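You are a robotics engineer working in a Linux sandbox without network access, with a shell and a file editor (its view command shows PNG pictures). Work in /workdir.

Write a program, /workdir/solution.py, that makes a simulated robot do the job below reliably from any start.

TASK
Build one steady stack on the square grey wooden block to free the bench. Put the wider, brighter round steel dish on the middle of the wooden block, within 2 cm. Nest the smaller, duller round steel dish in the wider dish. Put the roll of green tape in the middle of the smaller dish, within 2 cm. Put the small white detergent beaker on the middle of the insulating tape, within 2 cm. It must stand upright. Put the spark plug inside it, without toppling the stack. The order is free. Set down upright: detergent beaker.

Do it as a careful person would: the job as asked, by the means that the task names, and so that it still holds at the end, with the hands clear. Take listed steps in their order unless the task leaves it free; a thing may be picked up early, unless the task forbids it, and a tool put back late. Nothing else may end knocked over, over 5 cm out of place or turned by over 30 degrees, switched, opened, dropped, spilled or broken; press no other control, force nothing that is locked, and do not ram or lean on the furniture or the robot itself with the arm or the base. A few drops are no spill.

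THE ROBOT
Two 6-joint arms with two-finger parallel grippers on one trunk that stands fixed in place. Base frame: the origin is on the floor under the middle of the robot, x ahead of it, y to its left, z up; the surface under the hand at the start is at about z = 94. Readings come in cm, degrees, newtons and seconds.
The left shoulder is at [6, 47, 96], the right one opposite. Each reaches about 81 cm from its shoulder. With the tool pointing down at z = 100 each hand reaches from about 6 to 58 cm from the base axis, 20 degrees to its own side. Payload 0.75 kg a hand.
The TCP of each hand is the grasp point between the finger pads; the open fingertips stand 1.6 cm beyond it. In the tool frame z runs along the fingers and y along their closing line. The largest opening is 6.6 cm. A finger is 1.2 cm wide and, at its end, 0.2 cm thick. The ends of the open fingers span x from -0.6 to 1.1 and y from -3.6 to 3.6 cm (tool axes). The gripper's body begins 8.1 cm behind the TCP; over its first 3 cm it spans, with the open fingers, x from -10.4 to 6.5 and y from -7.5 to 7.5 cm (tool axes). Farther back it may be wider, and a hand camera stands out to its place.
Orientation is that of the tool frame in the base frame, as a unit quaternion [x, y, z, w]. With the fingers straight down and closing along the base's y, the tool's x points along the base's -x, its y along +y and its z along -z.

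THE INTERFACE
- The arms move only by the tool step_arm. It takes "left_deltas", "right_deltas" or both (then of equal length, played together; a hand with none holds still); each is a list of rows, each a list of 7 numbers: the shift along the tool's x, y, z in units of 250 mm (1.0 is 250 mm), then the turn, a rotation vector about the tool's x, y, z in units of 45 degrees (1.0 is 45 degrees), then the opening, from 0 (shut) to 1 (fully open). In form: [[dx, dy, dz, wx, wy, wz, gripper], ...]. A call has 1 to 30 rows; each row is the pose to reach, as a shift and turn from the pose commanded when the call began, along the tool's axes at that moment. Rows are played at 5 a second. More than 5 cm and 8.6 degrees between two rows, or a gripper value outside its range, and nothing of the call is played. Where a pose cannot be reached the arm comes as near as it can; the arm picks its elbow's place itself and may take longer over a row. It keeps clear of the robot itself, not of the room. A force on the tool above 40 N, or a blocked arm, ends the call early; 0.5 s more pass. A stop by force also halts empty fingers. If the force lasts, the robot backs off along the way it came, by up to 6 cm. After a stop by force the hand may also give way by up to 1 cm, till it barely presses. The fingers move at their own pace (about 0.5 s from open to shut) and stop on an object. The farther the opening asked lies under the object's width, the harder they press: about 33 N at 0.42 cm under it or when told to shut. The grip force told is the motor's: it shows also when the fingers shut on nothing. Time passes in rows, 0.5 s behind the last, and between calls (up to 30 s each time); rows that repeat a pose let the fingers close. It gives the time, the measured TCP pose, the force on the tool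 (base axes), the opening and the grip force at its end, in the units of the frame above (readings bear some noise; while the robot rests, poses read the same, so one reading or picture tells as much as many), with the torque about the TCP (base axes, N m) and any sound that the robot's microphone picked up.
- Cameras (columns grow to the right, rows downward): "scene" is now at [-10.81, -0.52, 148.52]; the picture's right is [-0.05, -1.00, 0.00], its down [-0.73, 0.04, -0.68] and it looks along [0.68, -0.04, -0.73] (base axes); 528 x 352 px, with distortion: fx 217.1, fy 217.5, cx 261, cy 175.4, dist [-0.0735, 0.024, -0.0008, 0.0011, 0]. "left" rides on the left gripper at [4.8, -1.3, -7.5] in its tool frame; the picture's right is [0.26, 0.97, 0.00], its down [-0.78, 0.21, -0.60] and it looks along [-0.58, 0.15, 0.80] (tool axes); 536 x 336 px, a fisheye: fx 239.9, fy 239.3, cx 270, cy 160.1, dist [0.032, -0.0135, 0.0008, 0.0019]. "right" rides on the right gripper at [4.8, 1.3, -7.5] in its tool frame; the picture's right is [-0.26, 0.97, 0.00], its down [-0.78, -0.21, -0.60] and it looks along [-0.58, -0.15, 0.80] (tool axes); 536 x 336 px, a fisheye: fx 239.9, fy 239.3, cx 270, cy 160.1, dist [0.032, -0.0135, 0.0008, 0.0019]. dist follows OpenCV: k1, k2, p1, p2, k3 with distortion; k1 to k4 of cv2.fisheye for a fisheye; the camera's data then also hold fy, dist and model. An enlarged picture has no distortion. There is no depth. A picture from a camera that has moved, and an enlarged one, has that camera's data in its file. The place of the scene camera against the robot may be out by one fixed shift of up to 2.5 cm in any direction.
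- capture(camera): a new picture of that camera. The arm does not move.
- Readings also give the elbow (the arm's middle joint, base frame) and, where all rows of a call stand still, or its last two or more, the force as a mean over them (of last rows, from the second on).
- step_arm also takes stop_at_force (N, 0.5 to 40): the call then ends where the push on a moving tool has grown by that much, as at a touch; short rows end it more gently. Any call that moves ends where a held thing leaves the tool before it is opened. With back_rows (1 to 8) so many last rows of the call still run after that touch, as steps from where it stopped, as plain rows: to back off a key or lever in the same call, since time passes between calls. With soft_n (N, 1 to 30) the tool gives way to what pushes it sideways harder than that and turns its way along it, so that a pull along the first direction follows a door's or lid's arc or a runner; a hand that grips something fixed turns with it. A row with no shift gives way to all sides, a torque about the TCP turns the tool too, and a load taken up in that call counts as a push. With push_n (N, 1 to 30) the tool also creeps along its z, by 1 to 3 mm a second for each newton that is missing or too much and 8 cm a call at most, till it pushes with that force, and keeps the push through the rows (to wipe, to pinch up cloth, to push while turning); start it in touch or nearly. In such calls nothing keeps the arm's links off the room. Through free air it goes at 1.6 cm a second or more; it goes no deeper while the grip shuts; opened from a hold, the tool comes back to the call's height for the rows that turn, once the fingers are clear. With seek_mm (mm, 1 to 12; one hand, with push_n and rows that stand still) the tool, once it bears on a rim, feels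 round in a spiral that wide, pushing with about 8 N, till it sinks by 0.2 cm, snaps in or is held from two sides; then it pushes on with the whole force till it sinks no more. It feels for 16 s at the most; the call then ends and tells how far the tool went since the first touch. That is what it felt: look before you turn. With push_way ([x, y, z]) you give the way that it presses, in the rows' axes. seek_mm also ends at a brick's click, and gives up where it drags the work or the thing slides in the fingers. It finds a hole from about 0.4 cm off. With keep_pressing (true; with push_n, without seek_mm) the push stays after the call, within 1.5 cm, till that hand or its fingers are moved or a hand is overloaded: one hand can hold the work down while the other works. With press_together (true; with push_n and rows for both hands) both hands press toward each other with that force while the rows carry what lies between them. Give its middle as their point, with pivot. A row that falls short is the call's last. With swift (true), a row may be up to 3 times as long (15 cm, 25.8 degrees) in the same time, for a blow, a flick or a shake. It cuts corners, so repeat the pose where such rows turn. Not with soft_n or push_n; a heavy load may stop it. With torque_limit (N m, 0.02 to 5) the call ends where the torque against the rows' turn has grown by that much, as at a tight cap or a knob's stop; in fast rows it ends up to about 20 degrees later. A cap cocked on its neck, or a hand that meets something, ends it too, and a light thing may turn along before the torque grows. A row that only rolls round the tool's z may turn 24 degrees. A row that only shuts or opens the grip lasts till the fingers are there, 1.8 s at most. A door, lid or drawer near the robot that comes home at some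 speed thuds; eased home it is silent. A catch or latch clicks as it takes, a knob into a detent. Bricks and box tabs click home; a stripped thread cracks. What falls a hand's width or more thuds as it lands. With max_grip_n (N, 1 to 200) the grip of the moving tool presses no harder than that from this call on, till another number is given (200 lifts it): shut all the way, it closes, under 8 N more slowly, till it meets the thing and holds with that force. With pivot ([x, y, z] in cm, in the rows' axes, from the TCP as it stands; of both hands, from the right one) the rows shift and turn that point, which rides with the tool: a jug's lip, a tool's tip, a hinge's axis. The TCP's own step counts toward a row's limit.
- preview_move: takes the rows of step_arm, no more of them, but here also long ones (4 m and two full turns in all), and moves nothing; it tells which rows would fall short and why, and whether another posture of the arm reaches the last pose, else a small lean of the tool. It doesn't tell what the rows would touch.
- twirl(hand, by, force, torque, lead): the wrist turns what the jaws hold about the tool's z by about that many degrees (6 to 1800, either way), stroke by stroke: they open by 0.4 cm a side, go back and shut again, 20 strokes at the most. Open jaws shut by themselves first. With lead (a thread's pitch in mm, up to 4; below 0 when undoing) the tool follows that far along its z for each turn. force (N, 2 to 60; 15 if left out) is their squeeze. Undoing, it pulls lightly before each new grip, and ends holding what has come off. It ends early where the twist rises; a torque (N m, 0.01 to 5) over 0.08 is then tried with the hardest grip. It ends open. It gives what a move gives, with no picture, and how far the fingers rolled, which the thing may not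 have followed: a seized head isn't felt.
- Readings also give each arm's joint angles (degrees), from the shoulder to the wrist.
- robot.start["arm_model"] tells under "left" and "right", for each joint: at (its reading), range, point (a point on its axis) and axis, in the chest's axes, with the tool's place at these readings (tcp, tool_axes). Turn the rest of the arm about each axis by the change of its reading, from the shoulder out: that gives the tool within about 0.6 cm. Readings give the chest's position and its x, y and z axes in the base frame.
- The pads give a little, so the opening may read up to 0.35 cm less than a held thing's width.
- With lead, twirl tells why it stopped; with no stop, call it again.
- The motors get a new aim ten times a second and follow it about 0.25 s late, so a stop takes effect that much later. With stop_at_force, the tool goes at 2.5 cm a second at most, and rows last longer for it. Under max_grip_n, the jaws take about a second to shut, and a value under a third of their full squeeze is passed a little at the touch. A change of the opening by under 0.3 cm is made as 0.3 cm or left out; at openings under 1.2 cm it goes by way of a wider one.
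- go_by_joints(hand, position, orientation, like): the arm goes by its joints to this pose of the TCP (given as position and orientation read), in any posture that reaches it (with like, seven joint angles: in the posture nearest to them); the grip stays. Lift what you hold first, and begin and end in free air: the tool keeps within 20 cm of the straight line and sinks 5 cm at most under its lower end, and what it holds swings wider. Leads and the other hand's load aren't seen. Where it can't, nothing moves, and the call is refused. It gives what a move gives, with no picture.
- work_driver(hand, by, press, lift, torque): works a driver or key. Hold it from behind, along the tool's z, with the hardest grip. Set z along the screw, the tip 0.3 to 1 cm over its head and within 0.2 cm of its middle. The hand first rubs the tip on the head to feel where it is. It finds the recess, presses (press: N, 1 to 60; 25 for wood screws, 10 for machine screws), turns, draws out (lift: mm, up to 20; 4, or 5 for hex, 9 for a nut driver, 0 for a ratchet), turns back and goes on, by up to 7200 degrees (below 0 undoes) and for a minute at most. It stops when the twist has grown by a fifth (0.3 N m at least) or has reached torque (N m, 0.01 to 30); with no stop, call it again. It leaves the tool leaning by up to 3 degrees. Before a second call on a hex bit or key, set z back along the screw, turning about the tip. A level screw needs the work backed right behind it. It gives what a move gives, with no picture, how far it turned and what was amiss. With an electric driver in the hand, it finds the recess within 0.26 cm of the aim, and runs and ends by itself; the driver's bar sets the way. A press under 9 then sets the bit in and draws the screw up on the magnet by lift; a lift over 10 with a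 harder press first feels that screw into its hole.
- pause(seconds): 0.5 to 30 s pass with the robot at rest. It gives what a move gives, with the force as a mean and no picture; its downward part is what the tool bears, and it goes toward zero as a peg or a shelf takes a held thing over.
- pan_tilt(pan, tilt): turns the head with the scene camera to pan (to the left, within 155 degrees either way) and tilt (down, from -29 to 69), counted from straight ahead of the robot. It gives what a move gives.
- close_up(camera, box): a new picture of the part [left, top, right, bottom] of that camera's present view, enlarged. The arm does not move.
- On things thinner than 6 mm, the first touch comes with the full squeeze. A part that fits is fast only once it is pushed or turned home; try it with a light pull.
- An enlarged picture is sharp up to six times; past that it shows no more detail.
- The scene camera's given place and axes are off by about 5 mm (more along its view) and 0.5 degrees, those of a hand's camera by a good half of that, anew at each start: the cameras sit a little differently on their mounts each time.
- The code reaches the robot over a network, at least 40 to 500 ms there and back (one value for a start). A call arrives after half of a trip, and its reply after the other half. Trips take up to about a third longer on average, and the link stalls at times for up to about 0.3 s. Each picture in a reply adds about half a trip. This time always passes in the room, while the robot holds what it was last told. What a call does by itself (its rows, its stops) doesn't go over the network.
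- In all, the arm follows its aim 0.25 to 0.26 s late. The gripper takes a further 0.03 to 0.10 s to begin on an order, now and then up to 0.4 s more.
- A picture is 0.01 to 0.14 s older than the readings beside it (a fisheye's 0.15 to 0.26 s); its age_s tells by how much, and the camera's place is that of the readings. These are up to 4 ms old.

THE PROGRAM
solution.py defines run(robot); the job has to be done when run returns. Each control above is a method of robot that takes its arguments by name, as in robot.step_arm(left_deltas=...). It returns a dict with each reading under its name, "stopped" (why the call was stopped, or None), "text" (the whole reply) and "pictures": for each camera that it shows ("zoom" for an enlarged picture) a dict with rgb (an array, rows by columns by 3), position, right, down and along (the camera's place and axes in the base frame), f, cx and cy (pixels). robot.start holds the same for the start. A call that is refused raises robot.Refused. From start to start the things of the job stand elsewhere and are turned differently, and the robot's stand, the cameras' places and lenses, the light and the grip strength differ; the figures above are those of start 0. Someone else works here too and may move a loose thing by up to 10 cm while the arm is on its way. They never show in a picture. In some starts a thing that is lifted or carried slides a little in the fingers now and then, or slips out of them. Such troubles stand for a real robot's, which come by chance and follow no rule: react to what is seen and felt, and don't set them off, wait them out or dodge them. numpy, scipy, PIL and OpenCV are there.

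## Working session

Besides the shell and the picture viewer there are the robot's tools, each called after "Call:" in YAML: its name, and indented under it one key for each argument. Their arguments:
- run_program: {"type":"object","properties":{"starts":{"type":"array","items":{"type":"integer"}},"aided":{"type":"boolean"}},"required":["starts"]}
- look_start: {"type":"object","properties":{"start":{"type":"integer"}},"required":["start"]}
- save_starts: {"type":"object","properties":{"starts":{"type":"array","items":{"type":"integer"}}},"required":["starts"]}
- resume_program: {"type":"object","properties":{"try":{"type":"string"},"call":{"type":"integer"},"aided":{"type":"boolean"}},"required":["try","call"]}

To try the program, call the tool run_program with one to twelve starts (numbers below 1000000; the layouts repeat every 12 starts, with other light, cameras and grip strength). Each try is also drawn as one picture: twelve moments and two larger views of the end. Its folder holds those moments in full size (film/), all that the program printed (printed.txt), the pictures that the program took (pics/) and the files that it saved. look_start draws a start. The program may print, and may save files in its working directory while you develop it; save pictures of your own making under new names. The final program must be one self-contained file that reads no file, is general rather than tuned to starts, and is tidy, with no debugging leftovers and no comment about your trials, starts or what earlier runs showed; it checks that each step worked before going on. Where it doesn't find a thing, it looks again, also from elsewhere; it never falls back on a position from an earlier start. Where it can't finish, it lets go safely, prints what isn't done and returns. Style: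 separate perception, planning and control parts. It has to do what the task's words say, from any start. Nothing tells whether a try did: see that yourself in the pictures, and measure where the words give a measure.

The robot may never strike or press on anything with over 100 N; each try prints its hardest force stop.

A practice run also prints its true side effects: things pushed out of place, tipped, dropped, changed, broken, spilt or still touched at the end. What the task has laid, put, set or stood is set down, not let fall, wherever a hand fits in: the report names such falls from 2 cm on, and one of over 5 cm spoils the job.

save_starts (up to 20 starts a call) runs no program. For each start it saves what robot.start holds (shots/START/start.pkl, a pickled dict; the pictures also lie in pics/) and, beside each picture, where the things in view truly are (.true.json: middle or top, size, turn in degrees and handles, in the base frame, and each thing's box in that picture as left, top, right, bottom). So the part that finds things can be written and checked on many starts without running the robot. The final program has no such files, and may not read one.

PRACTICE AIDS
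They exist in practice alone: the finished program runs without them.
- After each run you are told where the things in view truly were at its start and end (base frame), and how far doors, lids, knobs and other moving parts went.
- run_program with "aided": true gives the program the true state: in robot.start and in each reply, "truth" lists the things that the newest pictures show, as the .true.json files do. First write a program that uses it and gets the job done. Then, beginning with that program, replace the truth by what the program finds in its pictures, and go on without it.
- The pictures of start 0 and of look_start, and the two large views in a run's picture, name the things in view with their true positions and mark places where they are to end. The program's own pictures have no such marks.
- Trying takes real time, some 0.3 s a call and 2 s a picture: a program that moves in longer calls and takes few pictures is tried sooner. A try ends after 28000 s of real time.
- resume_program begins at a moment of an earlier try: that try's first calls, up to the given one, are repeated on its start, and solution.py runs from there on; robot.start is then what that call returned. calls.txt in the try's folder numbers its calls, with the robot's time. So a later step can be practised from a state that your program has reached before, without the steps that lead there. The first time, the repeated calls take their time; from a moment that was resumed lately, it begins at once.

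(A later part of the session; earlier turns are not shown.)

Call:
run_program:
  starts: [300,301,302,303,304,305,306,307,308,309,310,311]

```text
start 300: the program ran to its end; ended at 356 s after 171 calls; force stops 0; side effects: none; picture: runs/020_start300/film.png
truly, at the start (base frame, cm): steel parts dish middle [31.8, -31.6, 96.1], turned -92.0 degrees; wood offcut middle [30.5, -10.7, 96.5], turned -29.0 degrees; oil dish middle [32.4, 22.2, 95.7], turned 130.0 degrees; insulating tape middle [48.5, -2.8, 94.9], turned -160.0 degrees; beaker of detergent middle [46.7, -12.6, 97.8], turned 141.0 degrees; spark plug middle [39.3, 8.2, 95.2], turned 154.0 degrees; oiling brush middle [51.9, -31.5, 94.7], turned 90.0 degrees; steel wash tray middle [62.5, -30.5, 97.7], turned -90.0 degrees
truly, at the end (base frame, cm): steel parts dish middle [30.6, -10.4, 101.1], turned 14.0 degrees; wood offcut middle [30.5, -10.7, 96.5], turned -29.0 degrees; oil dish middle [30.7, -10.5, 102.1], turned 6.0 degrees; insulating tape middle [30.7, -10.6, 101.7], turned -160.0 degrees; beaker of detergent middle [30.8, -11.0, 106.5], turned 152.0 degrees; spark plug middle [30.9, -11.6, 106.7], turned -79.0 degrees; oiling brush middle [51.9, -31.5, 94.7], turned 90.0 degrees; empty clutch basket middle [59.0, -51.5, 96.6], turned -90.0 degrees; cork-lined clutch plate middle [58.0, -64.0, 94.2], turned -60.0 degrees; steel wash tray middle [62.5, -30.5, 97.7], turned -90.0 degrees
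Looking again: the pose is out of reach.
Looking again: the left arm stopped early: stopped in row 4 (left hand): the held thing left the tool; the commanded pose is now the measured one.
The stack is complete.

start 301: the program ran to its end; ended at 216 s after 127 calls; force stops 0; side effects: none; picture: runs/020_start301/film.png
truly, at the start (base frame, cm): steel parts dish middle [40.1, -12.3, 96.1], turned -167.0 degrees; wood offcut middle [37.8, 21.5, 96.5], turned -174.0 degrees; oil dish middle [42.6, 38.5, 95.7], turned 113.0 degrees; insulating tape middle [50.1, 17.0, 94.9], turned -9.0 degrees; beaker of detergent middle [47.4, 6.7, 97.8], turned 86.0 degrees; spark plug middle [54.0, 34.2, 95.2], turned -90.0 degrees; plastic water pitcher middle [42.5, -71.5, 103.3], turned 0.0 degrees; cork-lined clutch plate middle [63.0, -39.0, 94.2], turned -60.0 degrees; cork-lined clutch plate middle [64.0, -50.5, 94.2], turned -78.0 degrees; empty clutch basket middle [64.0, -26.5, 96.6], turned -90.0 degrees
truly, at the end (base frame, cm): steel parts dish middle [37.6, 21.6, 101.1], turned -147.0 degrees; wood offcut middle [37.8, 21.5, 96.5], turned -174.0 degrees; oil dish middle [37.5, 21.3, 102.1], turned 77.0 degrees; insulating tape middle [37.5, 21.2, 101.7], turned -15.0 degrees; beaker of detergent middle [37.4, 21.1, 106.5], turned 83.0 degrees; spark plug middle [38.0, 21.2, 106.7], turned 9.0 degrees; plastic water pitcher middle [42.5, -71.5, 103.3], turned 0.0 degrees; cork-lined clutch plate middle [63.0, -39.0, 94.2], turned -60.0 degrees; cork-lined clutch plate middle [64.0, -50.5, 94.2], turned -78.0 degrees; empty clutch basket middle [64.0, -26.5, 96.6], turned -90.0 degrees
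The stack is complete.

start 302: the program ran to its end; ended at 248 s after 140 calls; force stops 0; side effects: none; picture: runs/020_start302/film.png
truly, at the start (base frame, cm): steel parts dish middle [35.8, -49.8, 96.1], turned 42.0 degrees; wood offcut middle [31.6, -19.0, 96.5], turned 37.0 degrees; oil dish middle [39.5, 4.2, 95.7], turned 150.0 degrees; insulating tape middle [45.3, -22.5, 94.9], turned 96.0 degrees; beaker of detergent middle [45.9, -30.8, 97.8], turned -94.0 degrees; spark plug middle [46.5, -10.9, 95.2], turned 104.0 degrees; oiling brush middle [51.9, -51.5, 94.7], turned 90.0 degrees
truly, at the end (base frame, cm): steel parts dish middle [31.5, -19.3, 101.1], turned 122.0 degrees; wood offcut middle [31.6, -19.0, 96.5], turned 37.0 degrees; oil dish middle [31.6, -19.3, 102.1], turned 144.0 degrees; insulating tape middle [31.5, -19.1, 101.7], turned 115.0 degrees; beaker of detergent middle [31.6, -19.4, 106.5], turned -68.0 degrees; spark plug middle [32.1, -19.4, 106.7], turned 7.0 degrees; oiling brush middle [51.9, -51.5, 94.7], turned 90.0 degrees; steel wash tray middle [62.5, -50.5, 97.7], turned -90.0 degrees; empty clutch basket middle [59.0, -71.5, 96.6], turned -90.0 degrees
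The stack is complete.

start 303: the program ran to its end; ended at 242 s after 129 calls; force stops 0; side effects: none; picture: runs/020_start303/film.png
truly, at the start (base frame, cm): steel parts dish middle [42.9, -12.0, 96.1], turned -17.0 degrees; wood offcut middle [40.3, 12.6, 96.5], turned -10.0 degrees; oil dish middle [48.4, 38.9, 95.7], turned -157.0 degrees; insulating tape middle [54.1, 24.5, 94.9], turned -108.0 degrees; beaker of detergent middle [54.5, 13.7, 97.8], turned 98.0 degrees; spark plug middle [59.0, 34.2, 95.2], turned -90.0 degrees; plastic water pitcher middle [47.5, -71.5, 103.3], turned 0.0 degrees; cork-lined clutch plate middle [68.0, -39.0, 94.2], turned -60.0 degrees; cork-lined clutch plate middle [69.0, -50.5, 94.2], turned -78.0 degrees
truly, at the end (base frame, cm): steel parts dish middle [40.0, 12.9, 101.1], turned 1.0 degrees; wood offcut middle [40.3, 12.6, 96.5], turned -10.0 degrees; oil dish middle [40.0, 12.9, 102.1], turned 175.0 degrees; insulating tape middle [39.9, 12.8, 101.7], turned -79.0 degrees; beaker of detergent middle [40.0, 12.9, 106.5], turned 98.0 degrees; spark plug middle [40.5, 12.9, 106.7], turned -2.0 degrees; plastic water pitcher middle [47.5, -71.5, 103.3], turned 0.0 degrees; cork-lined clutch plate middle [68.0, -39.0, 94.2], turned -60.0 degrees; cork-lined clutch plate middle [69.0, -50.5, 94.2], turned -78.0 degrees
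Looking again: the tape has moved.
The stack is complete.

start 304: the program ran to its end; ended at 265 s after 152 calls; force stops 0; side effects: none; picture: runs/020_start304/film.png
truly, at the start (base frame, cm): steel parts dish middle [38.2, -9.8, 96.1], turned 135.0 degrees; wood offcut middle [36.2, 11.9, 96.5], turned 13.0 degrees; oil dish middle [36.7, 33.1, 95.7], turned 98.0 degrees; insulating tape middle [49.8, 19.9, 94.9], turned 130.0 degrees; beaker of detergent middle [50.7, 7.9, 97.8], turned -122.0 degrees; spark plug middle [50.0, 30.2, 95.2], turned 93.0 degrees; plastic water pitcher middle [42.5, -76.5, 103.3], turned 0.0 degrees; cork-lined clutch plate middle [63.0, -44.0, 94.2], turned -60.0 degrees; cork-lined clutch plate middle [64.0, -55.5, 94.2], turned -78.0 degrees; empty clutch basket middle [64.0, -31.5, 96.6], turned -90.0 degrees
truly, at the end (base frame, cm): steel parts dish middle [36.3, 12.1, 101.1], turned -177.0 degrees; wood offcut middle [36.2, 11.9, 96.5], turned 13.0 degrees; oil dish middle [36.3, 12.2, 102.1], turned 64.0 degrees; insulating tape middle [36.2, 12.1, 101.7], turned -155.0 degrees; beaker of detergent middle [36.8, 12.2, 106.5], turned -8.0 degrees; spark plug middle [37.1, 12.1, 106.7], turned -1.0 degrees; plastic water pitcher middle [42.5, -76.5, 103.3], turned 0.0 degrees; cork-lined clutch plate middle [63.0, -44.0, 94.2], turned -60.0 degrees; cork-lined clutch plate middle [64.0, -55.5, 94.2], turned -78.0 degrees; empty clutch basket middle [64.0, -31.5, 96.6], turned -90.0 degrees
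Looking again: the wide dish has moved.
The stack is complete.

start 305: the program ran to its end; ended at 238 s after 124 calls; force stops 0; side effects: none; picture: runs/020_start305/film.png
truly, at the start (base frame, cm): steel parts dish middle [39.0, -5.9, 96.1], turned 104.0 degrees; wood offcut middle [34.5, 13.3, 96.5], turned -95.0 degrees; oil dish middle [41.5, 33.3, 95.7], turned 106.0 degrees; insulating tape middle [49.6, 19.7, 94.9], turned 26.0 degrees; beaker of detergent middle [51.8, 9.4, 97.8], turned -57.0 degrees; spark plug middle [54.5, 36.7, 95.2], turned 177.0 degrees; plastic water pitcher middle [42.5, -76.5, 103.3], turned 0.0 degrees; cork-lined clutch plate middle [63.0, -44.0, 94.2], turned -60.0 degrees; cork-lined clutch plate middle [64.0, -55.5, 94.2], turned -78.0 degrees; empty clutch basket middle [64.0, -31.5, 96.6], turned -90.0 degrees
truly, at the end (base frame, cm): steel parts dish middle [34.7, 13.6, 101.1], turned 112.0 degrees; wood offcut middle [34.5, 13.3, 96.5], turned -95.0 degrees; oil dish middle [34.7, 13.7, 102.1], turned 76.0 degrees; insulating tape middle [34.6, 13.6, 101.7], turned 8.0 degrees; beaker of detergent middle [34.7, 13.6, 106.5], turned -64.0 degrees; spark plug middle [35.2, 13.6, 106.7], turned 0.0 degrees; plastic water pitcher middle [42.5, -76.5, 103.3], turned 0.0 degrees; cork-lined clutch plate middle [63.0, -44.0, 94.2], turned -60.0 degrees; cork-lined clutch plate middle [64.0, -55.5, 94.2], turned -78.0 degrees; empty clutch basket middle [64.0, -31.5, 96.6], turned -90.0 degrees
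The stack is complete.

start 306: the program ran to its end; ended at 227 s after 146 calls; force stops 0; side effects: none; picture: runs/020_start306/film.png
truly, at the start (base frame, cm): steel parts dish middle [37.6, -6.8, 96.1], turned -171.0 degrees; wood offcut middle [34.7, 23.9, 96.5], turned -175.0 degrees; oil dish middle [38.6, 50.9, 95.7], turned -119.0 degrees; insulating tape middle [44.0, 36.8, 94.9], turned 119.0 degrees; beaker of detergent middle [49.5, 18.6, 97.8], turned 151.0 degrees; spark plug middle [54.9, 47.8, 95.2], turned 54.0 degrees; plastic water pitcher middle [42.5, -66.5, 103.3], turned 0.0 degrees; cork-lined clutch plate middle [64.0, -45.5, 94.2], turned -78.0 degrees; cork-lined clutch plate middle [63.0, -34.0, 94.2], turned -60.0 degrees; vice jaw middle [30.0, -88.0, 101.0], slid to 0.0 (shut 0.0, open 8.0); vice screw bar middle [22.5, -88.0, 98.6], turned to 0.0 degrees (shut 0.0, open 200.0)
truly, at the end (base frame, cm): steel parts dish middle [35.0, 24.1, 101.1], turned -156.0 degrees; wood offcut middle [34.7, 23.9, 96.5], turned -175.0 degrees; oil dish middle [34.9, 24.1, 102.1], turned -163.0 degrees; insulating tape middle [34.9, 23.9, 101.7], turned 87.0 degrees; beaker of detergent middle [34.8, 24.1, 106.5], turned 141.0 degrees; spark plug middle [35.4, 24.1, 106.7], turned -4.0 degrees; plastic water pitcher middle [42.5, -66.5, 103.3], turned 0.0 degrees; cork-lined clutch plate middle [64.0, -45.5, 94.2], turned -78.0 degrees; cork-lined clutch plate middle [63.0, -34.0, 94.2], turned -60.0 degrees; vice jaw middle [30.0, -88.0, 101.0], slid to 0.0 (shut 0.0, open 8.0); vice screw bar middle [22.5, -88.0, 98.6], turned to 0.0 degrees (shut 0.0, open 200.0)
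truly, parts that move: vice jaw slides from 0 (shut) to 80 (open) mm: 0 at the start, 0 to 0 on the way, 0 at the end; vice screw bar turns from 0 (shut) to 200 (open) degrees: 0 at the start, 0 to 0 on the way, 0 at the end
The stack is complete.

start 307: the program ran to its end; ended at 259 s after 135 calls; force stops 0; side effects: none; picture: runs/020_start307/film.png
truly, at the start (base frame, cm): steel parts dish middle [60.8, 39.2, 96.1], turned 129.0 degrees; wood offcut middle [28.3, 56.4, 96.5], turned -50.0 degrees; oil dish middle [16.1, 80.4, 95.7], turned -141.0 degrees; insulating tape middle [41.7, 65.8, 94.9], turned 61.0 degrees; beaker of detergent middle [49.5, 60.8, 97.8], turned -45.0 degrees; spark plug middle [35.0, 74.4, 95.2], turned -54.0 degrees
truly, at the end (base frame, cm): steel parts dish middle [28.4, 56.2, 101.1], turned 109.0 degrees; wood offcut middle [28.3, 56.4, 96.5], turned -50.0 degrees; oil dish middle [28.4, 56.4, 102.1], turned 60.0 degrees; insulating tape middle [28.5, 56.4, 101.7], turned 15.0 degrees; beaker of detergent middle [28.5, 56.5, 106.5], turned -36.0 degrees; spark plug middle [28.3, 57.2, 106.7], turned 89.0 degrees; oiling brush middle [66.0, 49.8, 94.7], turned 135.0 degrees
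The stack is complete.

start 308: the program ran to its end; ended at 259 s after 130 calls; force stops 0; side effects: none; picture: runs/020_start308/film.png
truly, at the start (base frame, cm): steel parts dish middle [44.1, -6.1, 96.1], turned 173.0 degrees; wood offcut middle [35.1, 17.1, 96.5], turned 111.0 degrees; oil dish middle [35.9, 40.1, 95.7], turned -66.0 degrees; insulating tape middle [50.7, 22.3, 94.9], turned 36.0 degrees; beaker of detergent middle [53.7, 11.6, 97.8], turned -139.0 degrees; spark plug middle [48.5, 34.9, 95.2], turned -73.0 degrees; plastic water pitcher middle [42.5, -71.5, 103.3], turned 0.0 degrees; cork-lined clutch plate middle [63.0, -39.0, 94.2], turned -60.0 degrees; cork-lined clutch plate middle [64.0, -50.5, 94.2], turned -78.0 degrees; empty clutch basket middle [64.0, -26.5, 96.6], turned -90.0 degrees
truly, at the end (base frame, cm): steel parts dish middle [35.1, 17.3, 101.1], turned 58.0 degrees; wood offcut middle [35.1, 17.1, 96.5], turned 112.0 degrees; oil dish middle [35.2, 17.5, 102.1], turned 9.0 degrees; insulating tape middle [35.3, 17.4, 101.7], turned 20.0 degrees; beaker of detergent middle [35.4, 17.5, 106.5], turned 155.0 degrees; spark plug middle [35.9, 17.5, 106.7], turned 0.0 degrees; plastic water pitcher middle [42.5, -71.5, 103.3], turned 0.0 degrees; cork-lined clutch plate middle [63.0, -39.0, 94.2], turned -60.0 degrees; cork-lined clutch plate middle [64.0, -50.5, 94.2], turned -78.0 degrees; empty clutch basket middle [64.0, -26.5, 96.6], turned -90.0 degrees
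Looking again: the spark plug has moved.
The stack is complete.

start 309: the program ran to its end; ended at 288 s after 166 calls; force stops 0; side effects: none; picture: runs/020_start309/film.png
truly, at the start (base frame, cm): steel parts dish middle [31.6, -10.4, 96.1], turned 119.0 degrees; wood offcut middle [31.2, 14.2, 96.5], turned 100.0 degrees; oil dish middle [35.6, 39.9, 95.7], turned -26.0 degrees; insulating tape middle [47.0, 19.0, 94.9], turned -90.0 degrees; beaker of detergent middle [45.2, 10.8, 97.8], turned -26.0 degrees; spark plug middle [44.6, 28.6, 95.2], turned -170.0 degrees; plastic water pitcher middle [37.5, -76.5, 103.3], turned 0.0 degrees; cork-lined clutch plate middle [58.0, -44.0, 94.2], turned -60.0 degrees; cork-lined clutch plate middle [59.0, -55.5, 94.2], turned -78.0 degrees; empty clutch basket middle [59.0, -31.5, 96.6], turned -90.0 degrees
truly, at the end (base frame, cm): steel parts dish middle [31.0, 14.2, 101.1], turned 131.0 degrees; wood offcut middle [31.2, 14.2, 96.5], turned 101.0 degrees; oil dish middle [30.9, 13.9, 102.1], turned -68.0 degrees; insulating tape middle [31.2, 13.7, 101.7], turned -109.0 degrees; beaker of detergent middle [31.4, 14.0, 106.5], turned -37.0 degrees; spark plug middle [32.1, 13.8, 106.7], turned 0.0 degrees; plastic water pitcher middle [37.5, -76.5, 103.3], turned 0.0 degrees; cork-lined clutch plate middle [58.0, -44.0, 94.2], turned -60.0 degrees; cork-lined clutch plate middle [59.0, -55.5, 94.2], turned -78.0 degrees; empty clutch basket middle [59.0, -31.5, 96.6], turned -90.0 degrees
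Looking again: the spark plug is not seen in the hand.
Looking again: the left arm stopped early: stopped in row 1 (left hand): the held thing left the tool; the commanded pose is now the measured one.
The stack is complete.

start 310: the program ran to its end; ended at 366 s after 194 calls; force stops 0; side effects: none; picture: runs/020_start310/film.png
truly, at the start (base frame, cm): steel parts dish middle [43.5, -13.1, 96.1], turned -37.0 degrees; wood offcut middle [35.8, 29.0, 96.5], turned 35.0 degrees; oil dish middle [36.6, 47.7, 95.7], turned 20.0 degrees; insulating tape middle [52.5, 24.5, 94.9], turned -167.0 degrees; beaker of detergent middle [42.3, 3.7, 97.8], turned -140.0 degrees; spark plug middle [54.8, 32.3, 95.2], turned 33.0 degrees; plastic water pitcher middle [42.5, -71.5, 103.3], turned 0.0 degrees; cork-lined clutch plate middle [63.0, -39.0, 94.2], turned -60.0 degrees; cork-lined clutch plate middle [64.0, -50.5, 94.2], turned -78.0 degrees; empty clutch basket middle [64.0, -26.5, 96.6], turned -90.0 degrees
truly, at the end (base frame, cm): steel parts dish middle [36.0, 28.7, 101.1], turned -28.0 degrees; wood offcut middle [35.8, 29.0, 96.5], turned 35.0 degrees; oil dish middle [36.2, 29.0, 102.1], turned 46.0 degrees; insulating tape middle [36.2, 29.2, 101.7], turned 174.0 degrees; beaker of detergent middle [36.4, 29.3, 106.5], turned -138.0 degrees; spark plug middle [37.0, 29.4, 106.7], turned 1.0 degrees; plastic water pitcher middle [42.5, -71.5, 103.3], turned 0.0 degrees; cork-lined clutch plate middle [63.0, -39.0, 94.2], turned -60.0 degrees; cork-lined clutch plate middle [64.0, -50.5, 94.2], turned -78.0 degrees; empty clutch basket middle [64.0, -26.5, 96.6], turned -90.0 degrees
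Looking again: the left arm stopped early: stopped in row 8 (left hand): the held thing left the tool; the commanded pose is now the measured one.
Looking again: the left arm stopped early: stopped in row 6 (left hand): the held thing left the tool; the commanded pose is now the measured one.
The stack is complete.

start 311: the program ran to its end; ended at 249 s after 125 calls; force stops 0; side effects: none; picture: runs/020_start311/film.png
truly, at the start (base frame, cm): steel parts dish middle [35.5, -1.3, 96.1], turned 95.0 degrees; wood offcut middle [39.3, 19.1, 96.5], turned -174.0 degrees; oil dish middle [45.2, 46.2, 95.7], turned -3.0 degrees; insulating tape middle [52.5, 14.8, 94.9], turned 9.0 degrees; beaker of detergent middle [48.2, 5.6, 97.8], turned 81.0 degrees; spark plug middle [43.5, 34.1, 95.2], turned -177.0 degrees; plastic water pitcher middle [42.5, -71.5, 103.3], turned 0.0 degrees; cork-lined clutch plate middle [63.0, -39.0, 94.2], turned -60.0 degrees; cork-lined clutch plate middle [64.0, -50.5, 94.2], turned -78.0 degrees; empty clutch basket middle [64.0, -26.5, 96.6], turned -90.0 degrees
truly, at the end (base frame, cm): steel parts dish middle [39.5, 19.5, 101.1], turned 131.0 degrees; wood offcut middle [39.3, 19.1, 96.5], turned -175.0 degrees; oil dish middle [39.4, 19.8, 102.1], turned -22.0 degrees; insulating tape middle [39.5, 19.8, 101.7], turned 1.0 degrees; beaker of detergent middle [39.6, 20.0, 106.5], turned -17.0 degrees; spark plug middle [40.0, 20.2, 106.6], turned 6.0 degrees; plastic water pitcher middle [42.5, -71.5, 103.3], turned 0.0 degrees; cork-lined clutch plate middle [63.0, -39.0, 94.2], turned -60.0 degrees; cork-lined clutch plate middle [64.0, -50.5, 94.2], turned -78.0 degrees; empty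 clutch basket middle [64.0, -26.5, 96.6], turned -90.0 degrees
Looking again: the wide dish has moved.
The stack is complete.
```

View /workdir/runs/020_start310/film.png

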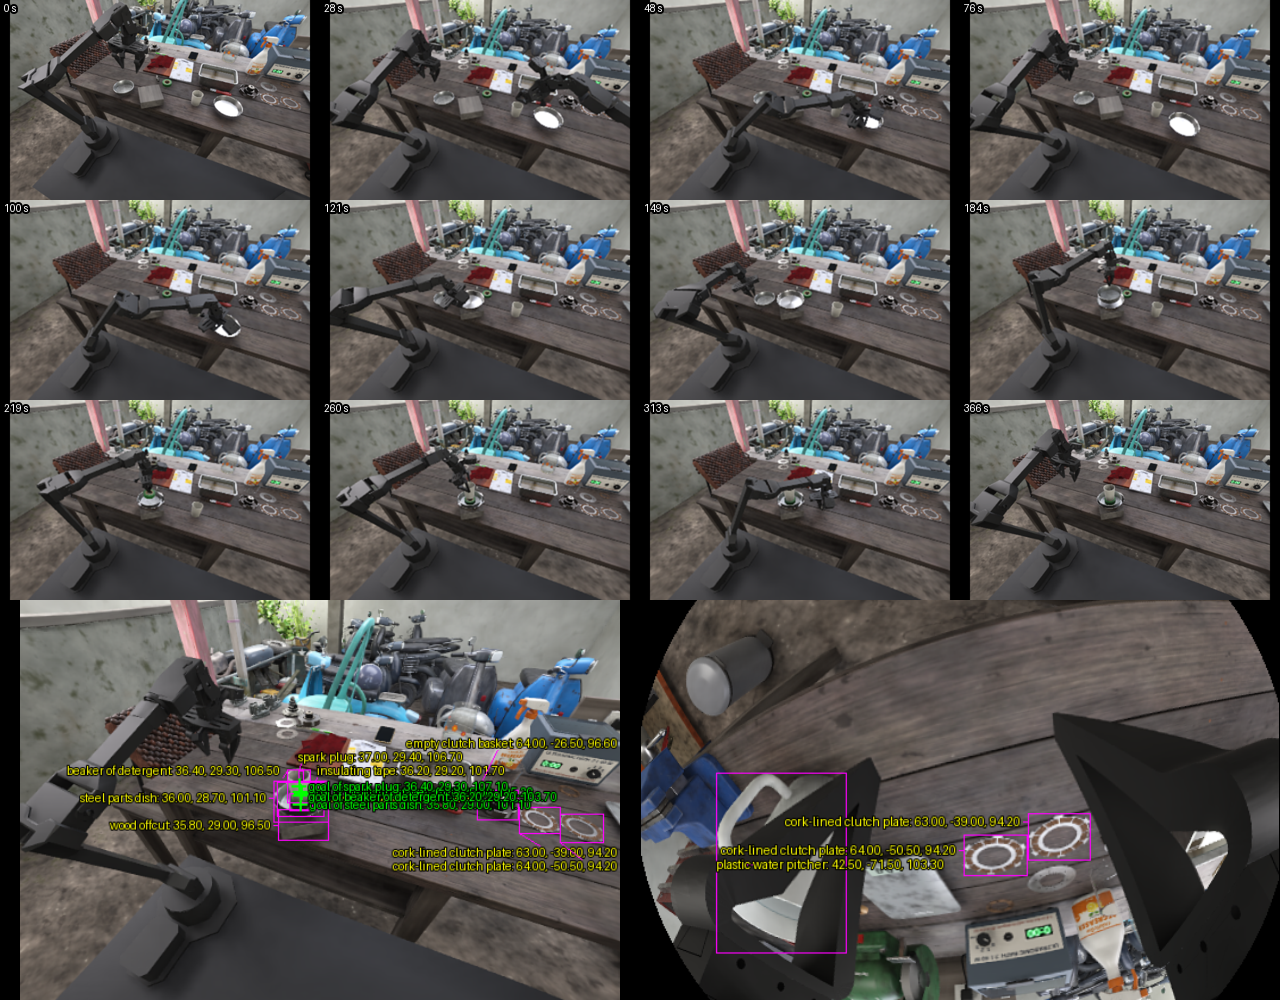

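```bash
cd /workdir; ls runs/020_start300/film; cat runs/020_start300/calls.txt | cut -c1-150 | sed -n '1,6p'; grep -n "stopped\|left the tool" runs/020_start3{00,09,10}/calls.txt | cut -c1-220
```

```text
00_0s.png
01_26s.png
02_45s.png
03_74s.png
04_95s.png
05_117s.png
06_142s.png
07_169s.png
08_205s.png
09_261s.png
10_311s.png
11_356s.png
1 2.9 s step_arm
2 4.3 s pan_tilt
3 4.6 s close_up
4 5.0 s close_up
5 5.5 s close_up
6 6.1 s close_up
```

Call:
run_program:
  starts: [4812,4813,4814,4815,4816,4817,4818,4819,4820,4821,4822,4823]

```text
start 4812: the program ran to its end; ended at 279 s after 140 calls; force stops 0; side effects: none; picture: runs/021_start4812/film.png
truly, at the start (base frame, cm): steel parts dish middle [31.8, -31.6, 96.1], turned -92.0 degrees; wood offcut middle [30.5, -10.7, 96.5], turned -29.0 degrees; oil dish middle [32.4, 22.2, 95.7], turned 130.0 degrees; insulating tape middle [48.5, -2.8, 94.9], turned -160.0 degrees; beaker of detergent middle [46.7, -12.6, 97.8], turned 141.0 degrees; spark plug middle [39.3, 8.2, 95.2], turned 154.0 degrees; oiling brush middle [51.9, -31.5, 94.7], turned 90.0 degrees; steel wash tray middle [62.5, -30.5, 97.7], turned -90.0 degrees
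truly, at the end (base frame, cm): steel parts dish middle [30.2, -10.1, 101.1], turned 14.0 degrees; wood offcut middle [30.5, -10.7, 96.5], turned -29.0 degrees; oil dish middle [30.1, -10.5, 102.1], turned 3.0 degrees; insulating tape middle [30.0, -10.4, 101.7], turned -161.0 degrees; beaker of detergent middle [30.1, -10.6, 106.5], turned -180.0 degrees; spark plug middle [30.1, -11.5, 106.8], turned -76.0 degrees; oiling brush middle [51.9, -31.5, 94.7], turned 90.0 degrees; empty clutch basket middle [59.0, -51.5, 96.6], turned -90.0 degrees; cork-lined clutch plate middle [58.0, -64.0, 94.2], turned -60.0 degrees; steel wash tray middle [62.5, -30.5, 97.7], turned -90.0 degrees
Looking again: the small dish has moved.
Looking again: the spark plug has moved.
The stack is complete.

start 4813: the program ran to its end; ended at 225 s after 130 calls; force stops 0; side effects: none; picture: runs/021_start4813/film.png
truly, at the start (base frame, cm): steel parts dish middle [40.1, -12.3, 96.1], turned -167.0 degrees; wood offcut middle [37.8, 21.5, 96.5], turned -174.0 degrees; oil dish middle [42.6, 38.5, 95.7], turned 113.0 degrees; insulating tape middle [50.1, 17.0, 94.9], turned -9.0 degrees; beaker of detergent middle [47.4, 6.7, 97.8], turned 86.0 degrees; spark plug middle [54.0, 34.2, 95.2], turned -90.0 degrees; plastic water pitcher middle [42.5, -71.5, 103.3], turned 0.0 degrees; cork-lined clutch plate middle [63.0, -39.0, 94.2], turned -60.0 degrees; cork-lined clutch plate middle [64.0, -50.5, 94.2], turned -78.0 degrees; empty clutch basket middle [64.0, -26.5, 96.6], turned -90.0 degrees
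truly, at the end (base frame, cm): steel parts dish middle [37.5, 21.7, 101.1], turned -148.0 degrees; wood offcut middle [37.8, 21.5, 96.5], turned -174.0 degrees; oil dish middle [37.5, 21.7, 102.1], turned 79.0 degrees; insulating tape middle [37.5, 21.6, 101.7], turned 1.0 degrees; beaker of detergent middle [37.6, 21.6, 106.5], turned 86.0 degrees; spark plug middle [38.0, 21.7, 106.7], turned 4.0 degrees; plastic water pitcher middle [42.5, -71.5, 103.3], turned 0.0 degrees; cork-lined clutch plate middle [63.0, -39.0, 94.2], turned -60.0 degrees; cork-lined clutch plate middle [64.0, -50.5, 94.2], turned -78.0 degrees; empty clutch basket middle [64.0, -26.5, 96.6], turned -90.0 degrees
The stack is complete.

start 4814: the program ran to its end; ended at 295 s after 178 calls; force stops 0; side effects: none; picture: runs/021_start4814/film.png
truly, at the start (base frame, cm): steel parts dish middle [35.8, -49.8, 96.1], turned 42.0 degrees; wood offcut middle [31.6, -19.0, 96.5], turned 37.0 degrees; oil dish middle [39.5, 4.2, 95.7], turned 150.0 degrees; insulating tape middle [45.3, -22.5, 94.9], turned 96.0 degrees; beaker of detergent middle [45.9, -30.8, 97.8], turned -94.0 degrees; spark plug middle [46.5, -10.9, 95.2], turned 104.0 degrees; oiling brush middle [51.9, -51.5, 94.7], turned 90.0 degrees
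truly, at the end (base frame, cm): steel parts dish middle [31.5, -19.2, 101.1], turned 125.0 degrees; wood offcut middle [31.6, -19.0, 96.5], turned 37.0 degrees; oil dish middle [31.6, -19.2, 102.1], turned 105.0 degrees; insulating tape middle [31.6, -19.2, 101.7], turned 115.0 degrees; beaker of detergent middle [31.9, -19.3, 106.5], turned -69.0 degrees; spark plug middle [32.3, -19.2, 106.6], turned 2.0 degrees; oiling brush middle [51.9, -51.5, 94.7], turned 90.0 degrees; steel wash tray middle [62.5, -50.5, 97.7], turned -90.0 degrees; empty clutch basket middle [59.0, -71.5, 96.6], turned -90.0 degrees
Looking again: the right arm stopped early: stopped in row 6 (right hand): the held thing left the tool; the commanded pose is now the measured one.
Looking again: the right arm stopped early: stopped in row 6 (right hand): the held thing left the tool; the commanded pose is now the measured one.
The stack is complete.

start 4815: the program ran to its end; ended at 264 s after 142 calls; force stops 0; side effects: none; picture: runs/021_start4815/film.png
truly, at the start (base frame, cm): steel parts dish middle [42.9, -12.0, 96.1], turned -17.0 degrees; wood offcut middle [40.3, 12.6, 96.5], turned -10.0 degrees; oil dish middle [48.4, 38.9, 95.7], turned -157.0 degrees; insulating tape middle [54.1, 24.5, 94.9], turned -108.0 degrees; beaker of detergent middle [54.5, 13.7, 97.8], turned 98.0 degrees; spark plug middle [59.0, 34.2, 95.2], turned -90.0 degrees; plastic water pitcher middle [47.5, -71.5, 103.3], turned 0.0 degrees; cork-lined clutch plate middle [68.0, -39.0, 94.2], turned -60.0 degrees; cork-lined clutch plate middle [69.0, -50.5, 94.2], turned -78.0 degrees
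truly, at the end (base frame, cm): steel parts dish middle [40.3, 12.7, 101.1], turned 92.0 degrees; wood offcut middle [40.3, 12.6, 96.5], turned -10.0 degrees; oil dish middle [40.0, 12.6, 102.1], turned 177.0 degrees; insulating tape middle [39.9, 12.4, 101.7], turned -125.0 degrees; beaker of detergent middle [40.1, 12.3, 106.5], turned 170.0 degrees; spark plug middle [40.3, 12.5, 106.6], turned 0.0 degrees; plastic water pitcher middle [47.5, -71.5, 103.3], turned 0.0 degrees
Looking again: the wide dish has moved.
The stack is complete.

start 4816: the program ran to its end; ended at 220 s after 130 calls; force stops 0; side effects: none; picture: runs/021_start4816/film.png
truly, at the start (base frame, cm): steel parts dish middle [38.2, -9.8, 96.1], turned 135.0 degrees; wood offcut middle [36.2, 11.9, 96.5], turned 13.0 degrees; oil dish middle [36.7, 33.1, 95.7], turned 98.0 degrees; insulating tape middle [49.8, 19.9, 94.9], turned 130.0 degrees; beaker of detergent middle [50.7, 7.9, 97.8], turned -122.0 degrees; spark plug middle [50.0, 30.2, 95.2], turned 93.0 degrees; plastic water pitcher middle [42.5, -76.5, 103.3], turned 0.0 degrees; cork-lined clutch plate middle [63.0, -44.0, 94.2], turned -60.0 degrees; cork-lined clutch plate middle [64.0, -55.5, 94.2], turned -78.0 degrees; empty clutch basket middle [64.0, -31.5, 96.6], turned -90.0 degrees
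truly, at the end (base frame, cm): steel parts dish middle [36.4, 12.1, 101.1], turned 147.0 degrees; wood offcut middle [36.2, 11.9, 96.5], turned 13.0 degrees; oil dish middle [36.4, 12.3, 102.1], turned 63.0 degrees; insulating tape middle [36.2, 12.2, 101.7], turned -157.0 degrees; beaker of detergent middle [36.3, 12.3, 106.5], turned -128.0 degrees; spark plug middle [36.9, 12.4, 106.7], turned 2.0 degrees; plastic water pitcher middle [42.5, -76.5, 103.3], turned 0.0 degrees; cork-lined clutch plate middle [63.0, -44.0, 94.2], turned -60.0 degrees; cork-lined clutch plate middle [64.0, -55.5, 94.2], turned -78.0 degrees; empty clutch basket middle [64.0, -31.5, 96.6], turned -90.0 degrees
The stack is complete.

start 4817: the program ran to its end; ended at 257 s after 130 calls; force stops 0; side effects: none; picture: runs/021_start4817/film.png
truly, at the start (base frame, cm): steel parts dish middle [39.0, -5.9, 96.1], turned 104.0 degrees; wood offcut middle [34.5, 13.3, 96.5], turned -95.0 degrees; oil dish middle [41.5, 33.3, 95.7], turned 106.0 degrees; insulating tape middle [49.6, 19.7, 94.9], turned 26.0 degrees; beaker of detergent middle [51.8, 9.4, 97.8], turned -57.0 degrees; spark plug middle [54.5, 36.7, 95.2], turned 177.0 degrees; plastic water pitcher middle [42.5, -76.5, 103.3], turned 0.0 degrees; cork-lined clutch plate middle [63.0, -44.0, 94.2], turned -60.0 degrees; cork-lined clutch plate middle [64.0, -55.5, 94.2], turned -78.0 degrees; empty clutch basket middle [64.0, -31.5, 96.6], turned -90.0 degrees
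truly, at the end (base frame, cm): steel parts dish middle [34.6, 13.2, 101.1], turned 117.0 degrees; wood offcut middle [34.5, 13.3, 96.5], turned -95.0 degrees; oil dish middle [34.5, 13.2, 102.1], turned 75.0 degrees; insulating tape middle [34.4, 13.2, 101.7], turned 5.0 degrees; beaker of detergent middle [34.5, 13.4, 106.5], turned -65.0 degrees; spark plug middle [35.1, 13.5, 106.7], turned 1.0 degrees; plastic water pitcher middle [42.5, -76.5, 103.3], turned 0.0 degrees; cork-lined clutch plate middle [63.0, -44.0, 94.2], turned -60.0 degrees; cork-lined clutch plate middle [64.0, -55.5, 94.2], turned -78.0 degrees; empty clutch basket middle [64.0, -31.5, 96.6], turned -90.0 degrees
The stack is complete.

start 4818: the program ran to its end; ended at 229 s after 146 calls; force stops 0; side effects: none; picture: runs/021_start4818/film.png
truly, at the start (base frame, cm): steel parts dish middle [37.6, -6.8, 96.1], turned -171.0 degrees; wood offcut middle [34.7, 23.9, 96.5], turned -175.0 degrees; oil dish middle [38.6, 50.9, 95.7], turned -119.0 degrees; insulating tape middle [44.0, 36.8, 94.9], turned 119.0 degrees; beaker of detergent middle [49.5, 18.6, 97.8], turned 151.0 degrees; spark plug middle [54.9, 47.8, 95.2], turned 54.0 degrees; plastic water pitcher middle [42.5, -66.5, 103.3], turned 0.0 degrees; cork-lined clutch plate middle [64.0, -45.5, 94.2], turned -78.0 degrees; cork-lined clutch plate middle [63.0, -34.0, 94.2], turned -60.0 degrees; vice jaw middle [30.0, -88.0, 101.0], slid to 0.0 (shut 0.0, open 8.0); vice screw bar middle [22.5, -88.0, 98.6], turned to 0.0 degrees (shut 0.0, open 200.0)
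truly, at the end (base frame, cm): steel parts dish middle [35.1, 23.8, 101.1], turned -159.0 degrees; wood offcut middle [34.8, 23.8, 96.5], turned -175.0 degrees; oil dish middle [34.8, 23.9, 102.1], turned -164.0 degrees; insulating tape middle [34.9, 24.0, 101.7], turned 88.0 degrees; beaker of detergent middle [35.1, 23.9, 106.5], turned 136.0 degrees; spark plug middle [35.8, 24.0, 106.7], turned 2.0 degrees; plastic water pitcher middle [42.5, -66.5, 103.3], turned 0.0 degrees; cork-lined clutch plate middle [64.0, -45.5, 94.2], turned -78.0 degrees; cork-lined clutch plate middle [63.0, -34.0, 94.2], turned -60.0 degrees; vice jaw middle [30.0, -88.0, 101.0], slid to 0.0 (shut 0.0, open 8.0); vice screw bar middle [22.5, -88.0, 98.6], turned to 0.0 degrees (shut 0.0, open 200.0)
truly, parts that move: vice jaw slides from 0 (shut) to 80 (open) mm: 0 at the start, 0 to 0 on the way, 0 at the end; vice screw bar turns from 0 (shut) to 200 (open) degrees: 0 at the start, 0 to 0 on the way, 0 at the end
The stack is complete.

start 4819: the program ran to its end; ended at 273 s after 143 calls; force stops 0; side effects: none; picture: runs/021_start4819/film.png
truly, at the start (base frame, cm): steel parts dish middle [60.8, 39.2, 96.1], turned 129.0 degrees; wood offcut middle [28.3, 56.4, 96.5], turned -50.0 degrees; oil dish middle [16.1, 80.4, 95.7], turned -141.0 degrees; insulating tape middle [41.7, 65.8, 94.9], turned 61.0 degrees; beaker of detergent middle [49.5, 60.8, 97.8], turned -45.0 degrees; spark plug middle [35.0, 74.4, 95.2], turned -54.0 degrees
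truly, at the end (base frame, cm): steel parts dish middle [28.4, 56.6, 101.1], turned 104.0 degrees; wood offcut middle [28.3, 56.4, 96.5], turned -50.0 degrees; oil dish middle [28.4, 56.7, 102.1], turned 62.0 degrees; insulating tape middle [28.3, 56.8, 101.7], turned 15.0 degrees; beaker of detergent middle [28.3, 56.8, 106.5], turned -35.0 degrees; spark plug middle [28.1, 57.3, 106.7], turned 84.0 degrees; oiling brush middle [66.0, 49.8, 94.7], turned 135.0 degrees
Looking again: the fingers did not close on the spark plug.
The stack is complete.

start 4820: the program ran to its end; ended at 201 s after 129 calls; force stops 0; side effects: none; picture: runs/021_start4820/film.png
truly, at the start (base frame, cm): steel parts dish middle [44.1, -6.1, 96.1], turned 173.0 degrees; wood offcut middle [35.1, 17.1, 96.5], turned 111.0 degrees; oil dish middle [35.9, 40.1, 95.7], turned -66.0 degrees; insulating tape middle [50.7, 22.3, 94.9], turned 36.0 degrees; beaker of detergent middle [53.7, 11.6, 97.8], turned -139.0 degrees; spark plug middle [48.5, 34.9, 95.2], turned -73.0 degrees; plastic water pitcher middle [42.5, -71.5, 103.3], turned 0.0 degrees; cork-lined clutch plate middle [63.0, -39.0, 94.2], turned -60.0 degrees; cork-lined clutch plate middle [64.0, -50.5, 94.2], turned -78.0 degrees; empty clutch basket middle [64.0, -26.5, 96.6], turned -90.0 degrees
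truly, at the end (base frame, cm): steel parts dish middle [35.2, 17.3, 101.1], turned 70.0 degrees; wood offcut middle [35.1, 17.1, 96.5], turned 112.0 degrees; oil dish middle [35.1, 17.4, 102.1], turned -104.0 degrees; insulating tape middle [35.1, 17.4, 101.7], turned 18.0 degrees; beaker of detergent middle [35.1, 17.4, 106.5], turned -147.0 degrees; spark plug middle [35.7, 17.6, 106.7], turned 8.0 degrees; plastic water pitcher middle [42.5, -71.5, 103.3], turned 0.0 degrees; cork-lined clutch plate middle [63.0, -39.0, 94.2], turned -60.0 degrees; cork-lined clutch plate middle [64.0, -50.5, 94.2], turned -78.0 degrees; empty clutch basket middle [64.0, -26.5, 96.6], turned -90.0 degrees
The stack is complete.

start 4821: the program ran to its end; ended at 197 s after 121 calls; force stops 0; side effects: none; picture: runs/021_start4821/film.png
truly, at the start (base frame, cm): steel parts dish middle [31.6, -10.4, 96.1], turned 119.0 degrees; wood offcut middle [31.2, 14.2, 96.5], turned 100.0 degrees; oil dish middle [35.6, 39.9, 95.7], turned -26.0 degrees; insulating tape middle [47.0, 19.0, 94.9], turned -90.0 degrees; beaker of detergent middle [45.2, 10.8, 97.8], turned -26.0 degrees; spark plug middle [44.6, 28.6, 95.2], turned -170.0 degrees; plastic water pitcher middle [37.5, -76.5, 103.3], turned 0.0 degrees; cork-lined clutch plate middle [58.0, -44.0, 94.2], turned -60.0 degrees; cork-lined clutch plate middle [59.0, -55.5, 94.2], turned -78.0 degrees; empty clutch basket middle [59.0, -31.5, 96.6], turned -90.0 degrees
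truly, at the end (base frame, cm): steel parts dish middle [31.2, 14.2, 101.1], turned 136.0 degrees; wood offcut middle [31.2, 14.2, 96.5], turned 101.0 degrees; oil dish middle [31.0, 14.2, 102.1], turned -69.0 degrees; insulating tape middle [31.1, 14.1, 101.7], turned -110.0 degrees; beaker of detergent middle [31.0, 14.2, 106.5], turned -35.0 degrees; spark plug middle [31.5, 14.1, 106.7], turned 2.0 degrees; plastic water pitcher middle [37.5, -76.5, 103.3], turned 0.0 degrees; cork-lined clutch plate middle [58.0, -44.0, 94.2], turned -60.0 degrees; cork-lined clutch plate middle [59.0, -55.5, 94.2], turned -78.0 degrees; empty clutch basket middle [59.0, -31.5, 96.6], turned -90.0 degrees
The stack is complete.

start 4822: the program ran to its end; ended at 330 s after 173 calls; force stops 0; side effects: none; picture: runs/021_start4822/film.png
truly, at the start (base frame, cm): steel parts dish middle [43.5, -13.1, 96.1], turned -37.0 degrees; wood offcut middle [35.8, 29.0, 96.5], turned 35.0 degrees; oil dish middle [36.6, 47.7, 95.7], turned 20.0 degrees; insulating tape middle [52.5, 24.5, 94.9], turned -167.0 degrees; beaker of detergent middle [42.3, 3.7, 97.8], turned -140.0 degrees; spark plug middle [54.8, 32.3, 95.2], turned 33.0 degrees; plastic water pitcher middle [42.5, -71.5, 103.3], turned 0.0 degrees; cork-lined clutch plate middle [63.0, -39.0, 94.2], turned -60.0 degrees; cork-lined clutch plate middle [64.0, -50.5, 94.2], turned -78.0 degrees; empty clutch basket middle [64.0, -26.5, 96.6], turned -90.0 degrees
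truly, at the end (base frame, cm): steel parts dish middle [35.5, 28.8, 101.1], turned 26.0 degrees; wood offcut middle [35.8, 29.0, 96.5], turned 35.0 degrees; oil dish middle [35.5, 28.9, 102.1], turned 31.0 degrees; insulating tape middle [35.4, 29.1, 101.7], turned 175.0 degrees; beaker of detergent middle [35.4, 29.3, 106.5], turned -150.0 degrees; spark plug middle [36.0, 29.4, 106.7], turned 3.0 degrees; plastic water pitcher middle [42.5, -71.5, 103.3], turned 0.0 degrees; cork-lined clutch plate middle [63.0, -39.0, 94.2], turned -60.0 degrees; cork-lined clutch plate middle [64.0, -50.5, 94.2], turned -78.0 degrees; empty clutch basket middle [64.0, -26.5, 96.6], turned -90.0 degrees
Looking again: the left arm stopped early: stopped in row 6 (left hand): the held thing left the tool; the commanded pose is now the measured one.
Looking again: the small dish has moved.
The stack is complete.

start 4823: the program ran to its end; ended at 265 s after 126 calls; force stops 0; side effects: none; picture: runs/021_start4823/film.png
truly, at the start (base frame, cm): steel parts dish middle [35.5, -1.3, 96.1], turned 95.0 degrees; wood offcut middle [39.3, 19.1, 96.5], turned -174.0 degrees; oil dish middle [45.2, 46.2, 95.7], turned -3.0 degrees; insulating tape middle [52.5, 14.8, 94.9], turned 9.0 degrees; beaker of detergent middle [48.2, 5.6, 97.8], turned 81.0 degrees; spark plug middle [43.5, 34.1, 95.2], turned -177.0 degrees; plastic water pitcher middle [42.5, -71.5, 103.3], turned 0.0 degrees; cork-lined clutch plate middle [63.0, -39.0, 94.2], turned -60.0 degrees; cork-lined clutch plate middle [64.0, -50.5, 94.2], turned -78.0 degrees; empty clutch basket middle [64.0, -26.5, 96.6], turned -90.0 degrees
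truly, at the end (base frame, cm): steel parts dish middle [39.3, 19.1, 101.1], turned 101.0 degrees; wood offcut middle [39.3, 19.1, 96.5], turned -175.0 degrees; oil dish middle [39.2, 19.1, 102.1], turned -161.0 degrees; insulating tape middle [39.2, 19.2, 101.7], turned -2.0 degrees; beaker of detergent middle [39.4, 19.5, 106.5], turned -19.0 degrees; spark plug middle [39.8, 19.5, 106.6], turned 2.0 degrees; plastic water pitcher middle [42.5, -71.5, 103.3], turned 0.0 degrees; cork-lined clutch plate middle [63.0, -39.0, 94.2], turned -60.0 degrees; cork-lined clutch plate middle [64.0, -50.5, 94.2], turned -78.0 degrees; empty clutch basket middle [64.0, -26.5, 96.6], turned -90.0 degrees
Looking again: the small dish has moved.
The stack is complete.
```

```bash
cd /workdir && ls runs/021_start4819/pics | grep -v json | tail -16 | tr '\n' ' '; tail -42 runs/021_start4819/calls.txt | tr '\n' ';'; python3 - <<'EOF'
import glob,cv2,numpy as np
fs=sorted(f for f in glob.glob('/workdir/runs/021_start4819/pics/*') if not f.endswith('json'))[-14:-6]
ims=[]
for f in fs:
    i=cv2.resize(cv2.imread(f),(380,380)); cv2.putText(i,f.split('/')[-1][:12],(4,18),0,.6,(0,255,255),2); ims.append(i)
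cv2.imwrite('/tmp/s.png',np.vstack([np.hstack(ims[:4]),np.hstack(ims[4:])]))
EOF
```

```text
119_zoom.png 122_zoom.png 125_zoom.png 130_zoom.png 132_zoom.png 135_zoom.png 142_zoom.png 145_zoom.png 148_zoom.png 150_zoom.png 154_zoom.png 158_zoom.png 162_zoom.png 164_zoom.png 169_zoom.png 171_zoom.png 102 187.8 s close_up;103 190.5 s step_arm;104 192.2 s step_arm;105 194.6 s step_arm;106 194.8 s close_up;107 199.5 s step_arm;108 199.7 s close_up;109 201.9 s step_arm;110 203.3 s step_arm;111 203.5 s close_up;112 206.3 s step_arm;113 208.1 s step_arm;114 209.8 s step_arm;115 212.2 s step_arm;116 217.0 s step_arm;117 217.3 s close_up;118 225.6 s step_arm;119 225.8 s close_up;120 231.6 s step_arm;121 231.8 s close_up;122 234.0 s step_arm;123 234.2 s close_up;124 237.0 s step_arm;125 238.8 s step_arm;126 240.7 s step_arm;127 241.0 s close_up;128 246.4 s step_arm;129 248.3 s step_arm;130 248.6 s close_up;131 251.8 s step_arm;132 253.1 s step_arm;133 254.6 s step_arm;134 254.8 s close_up;135 257.4 s step_arm;136 257.6 s close_up;137 260.4 s step_arm;138 262.1 s step_arm;139 264.5 s step_arm;140 264.7 s close_up;141 268.9 s step_arm;142 269.1 s close_up;143 273.0 s step_arm;
```

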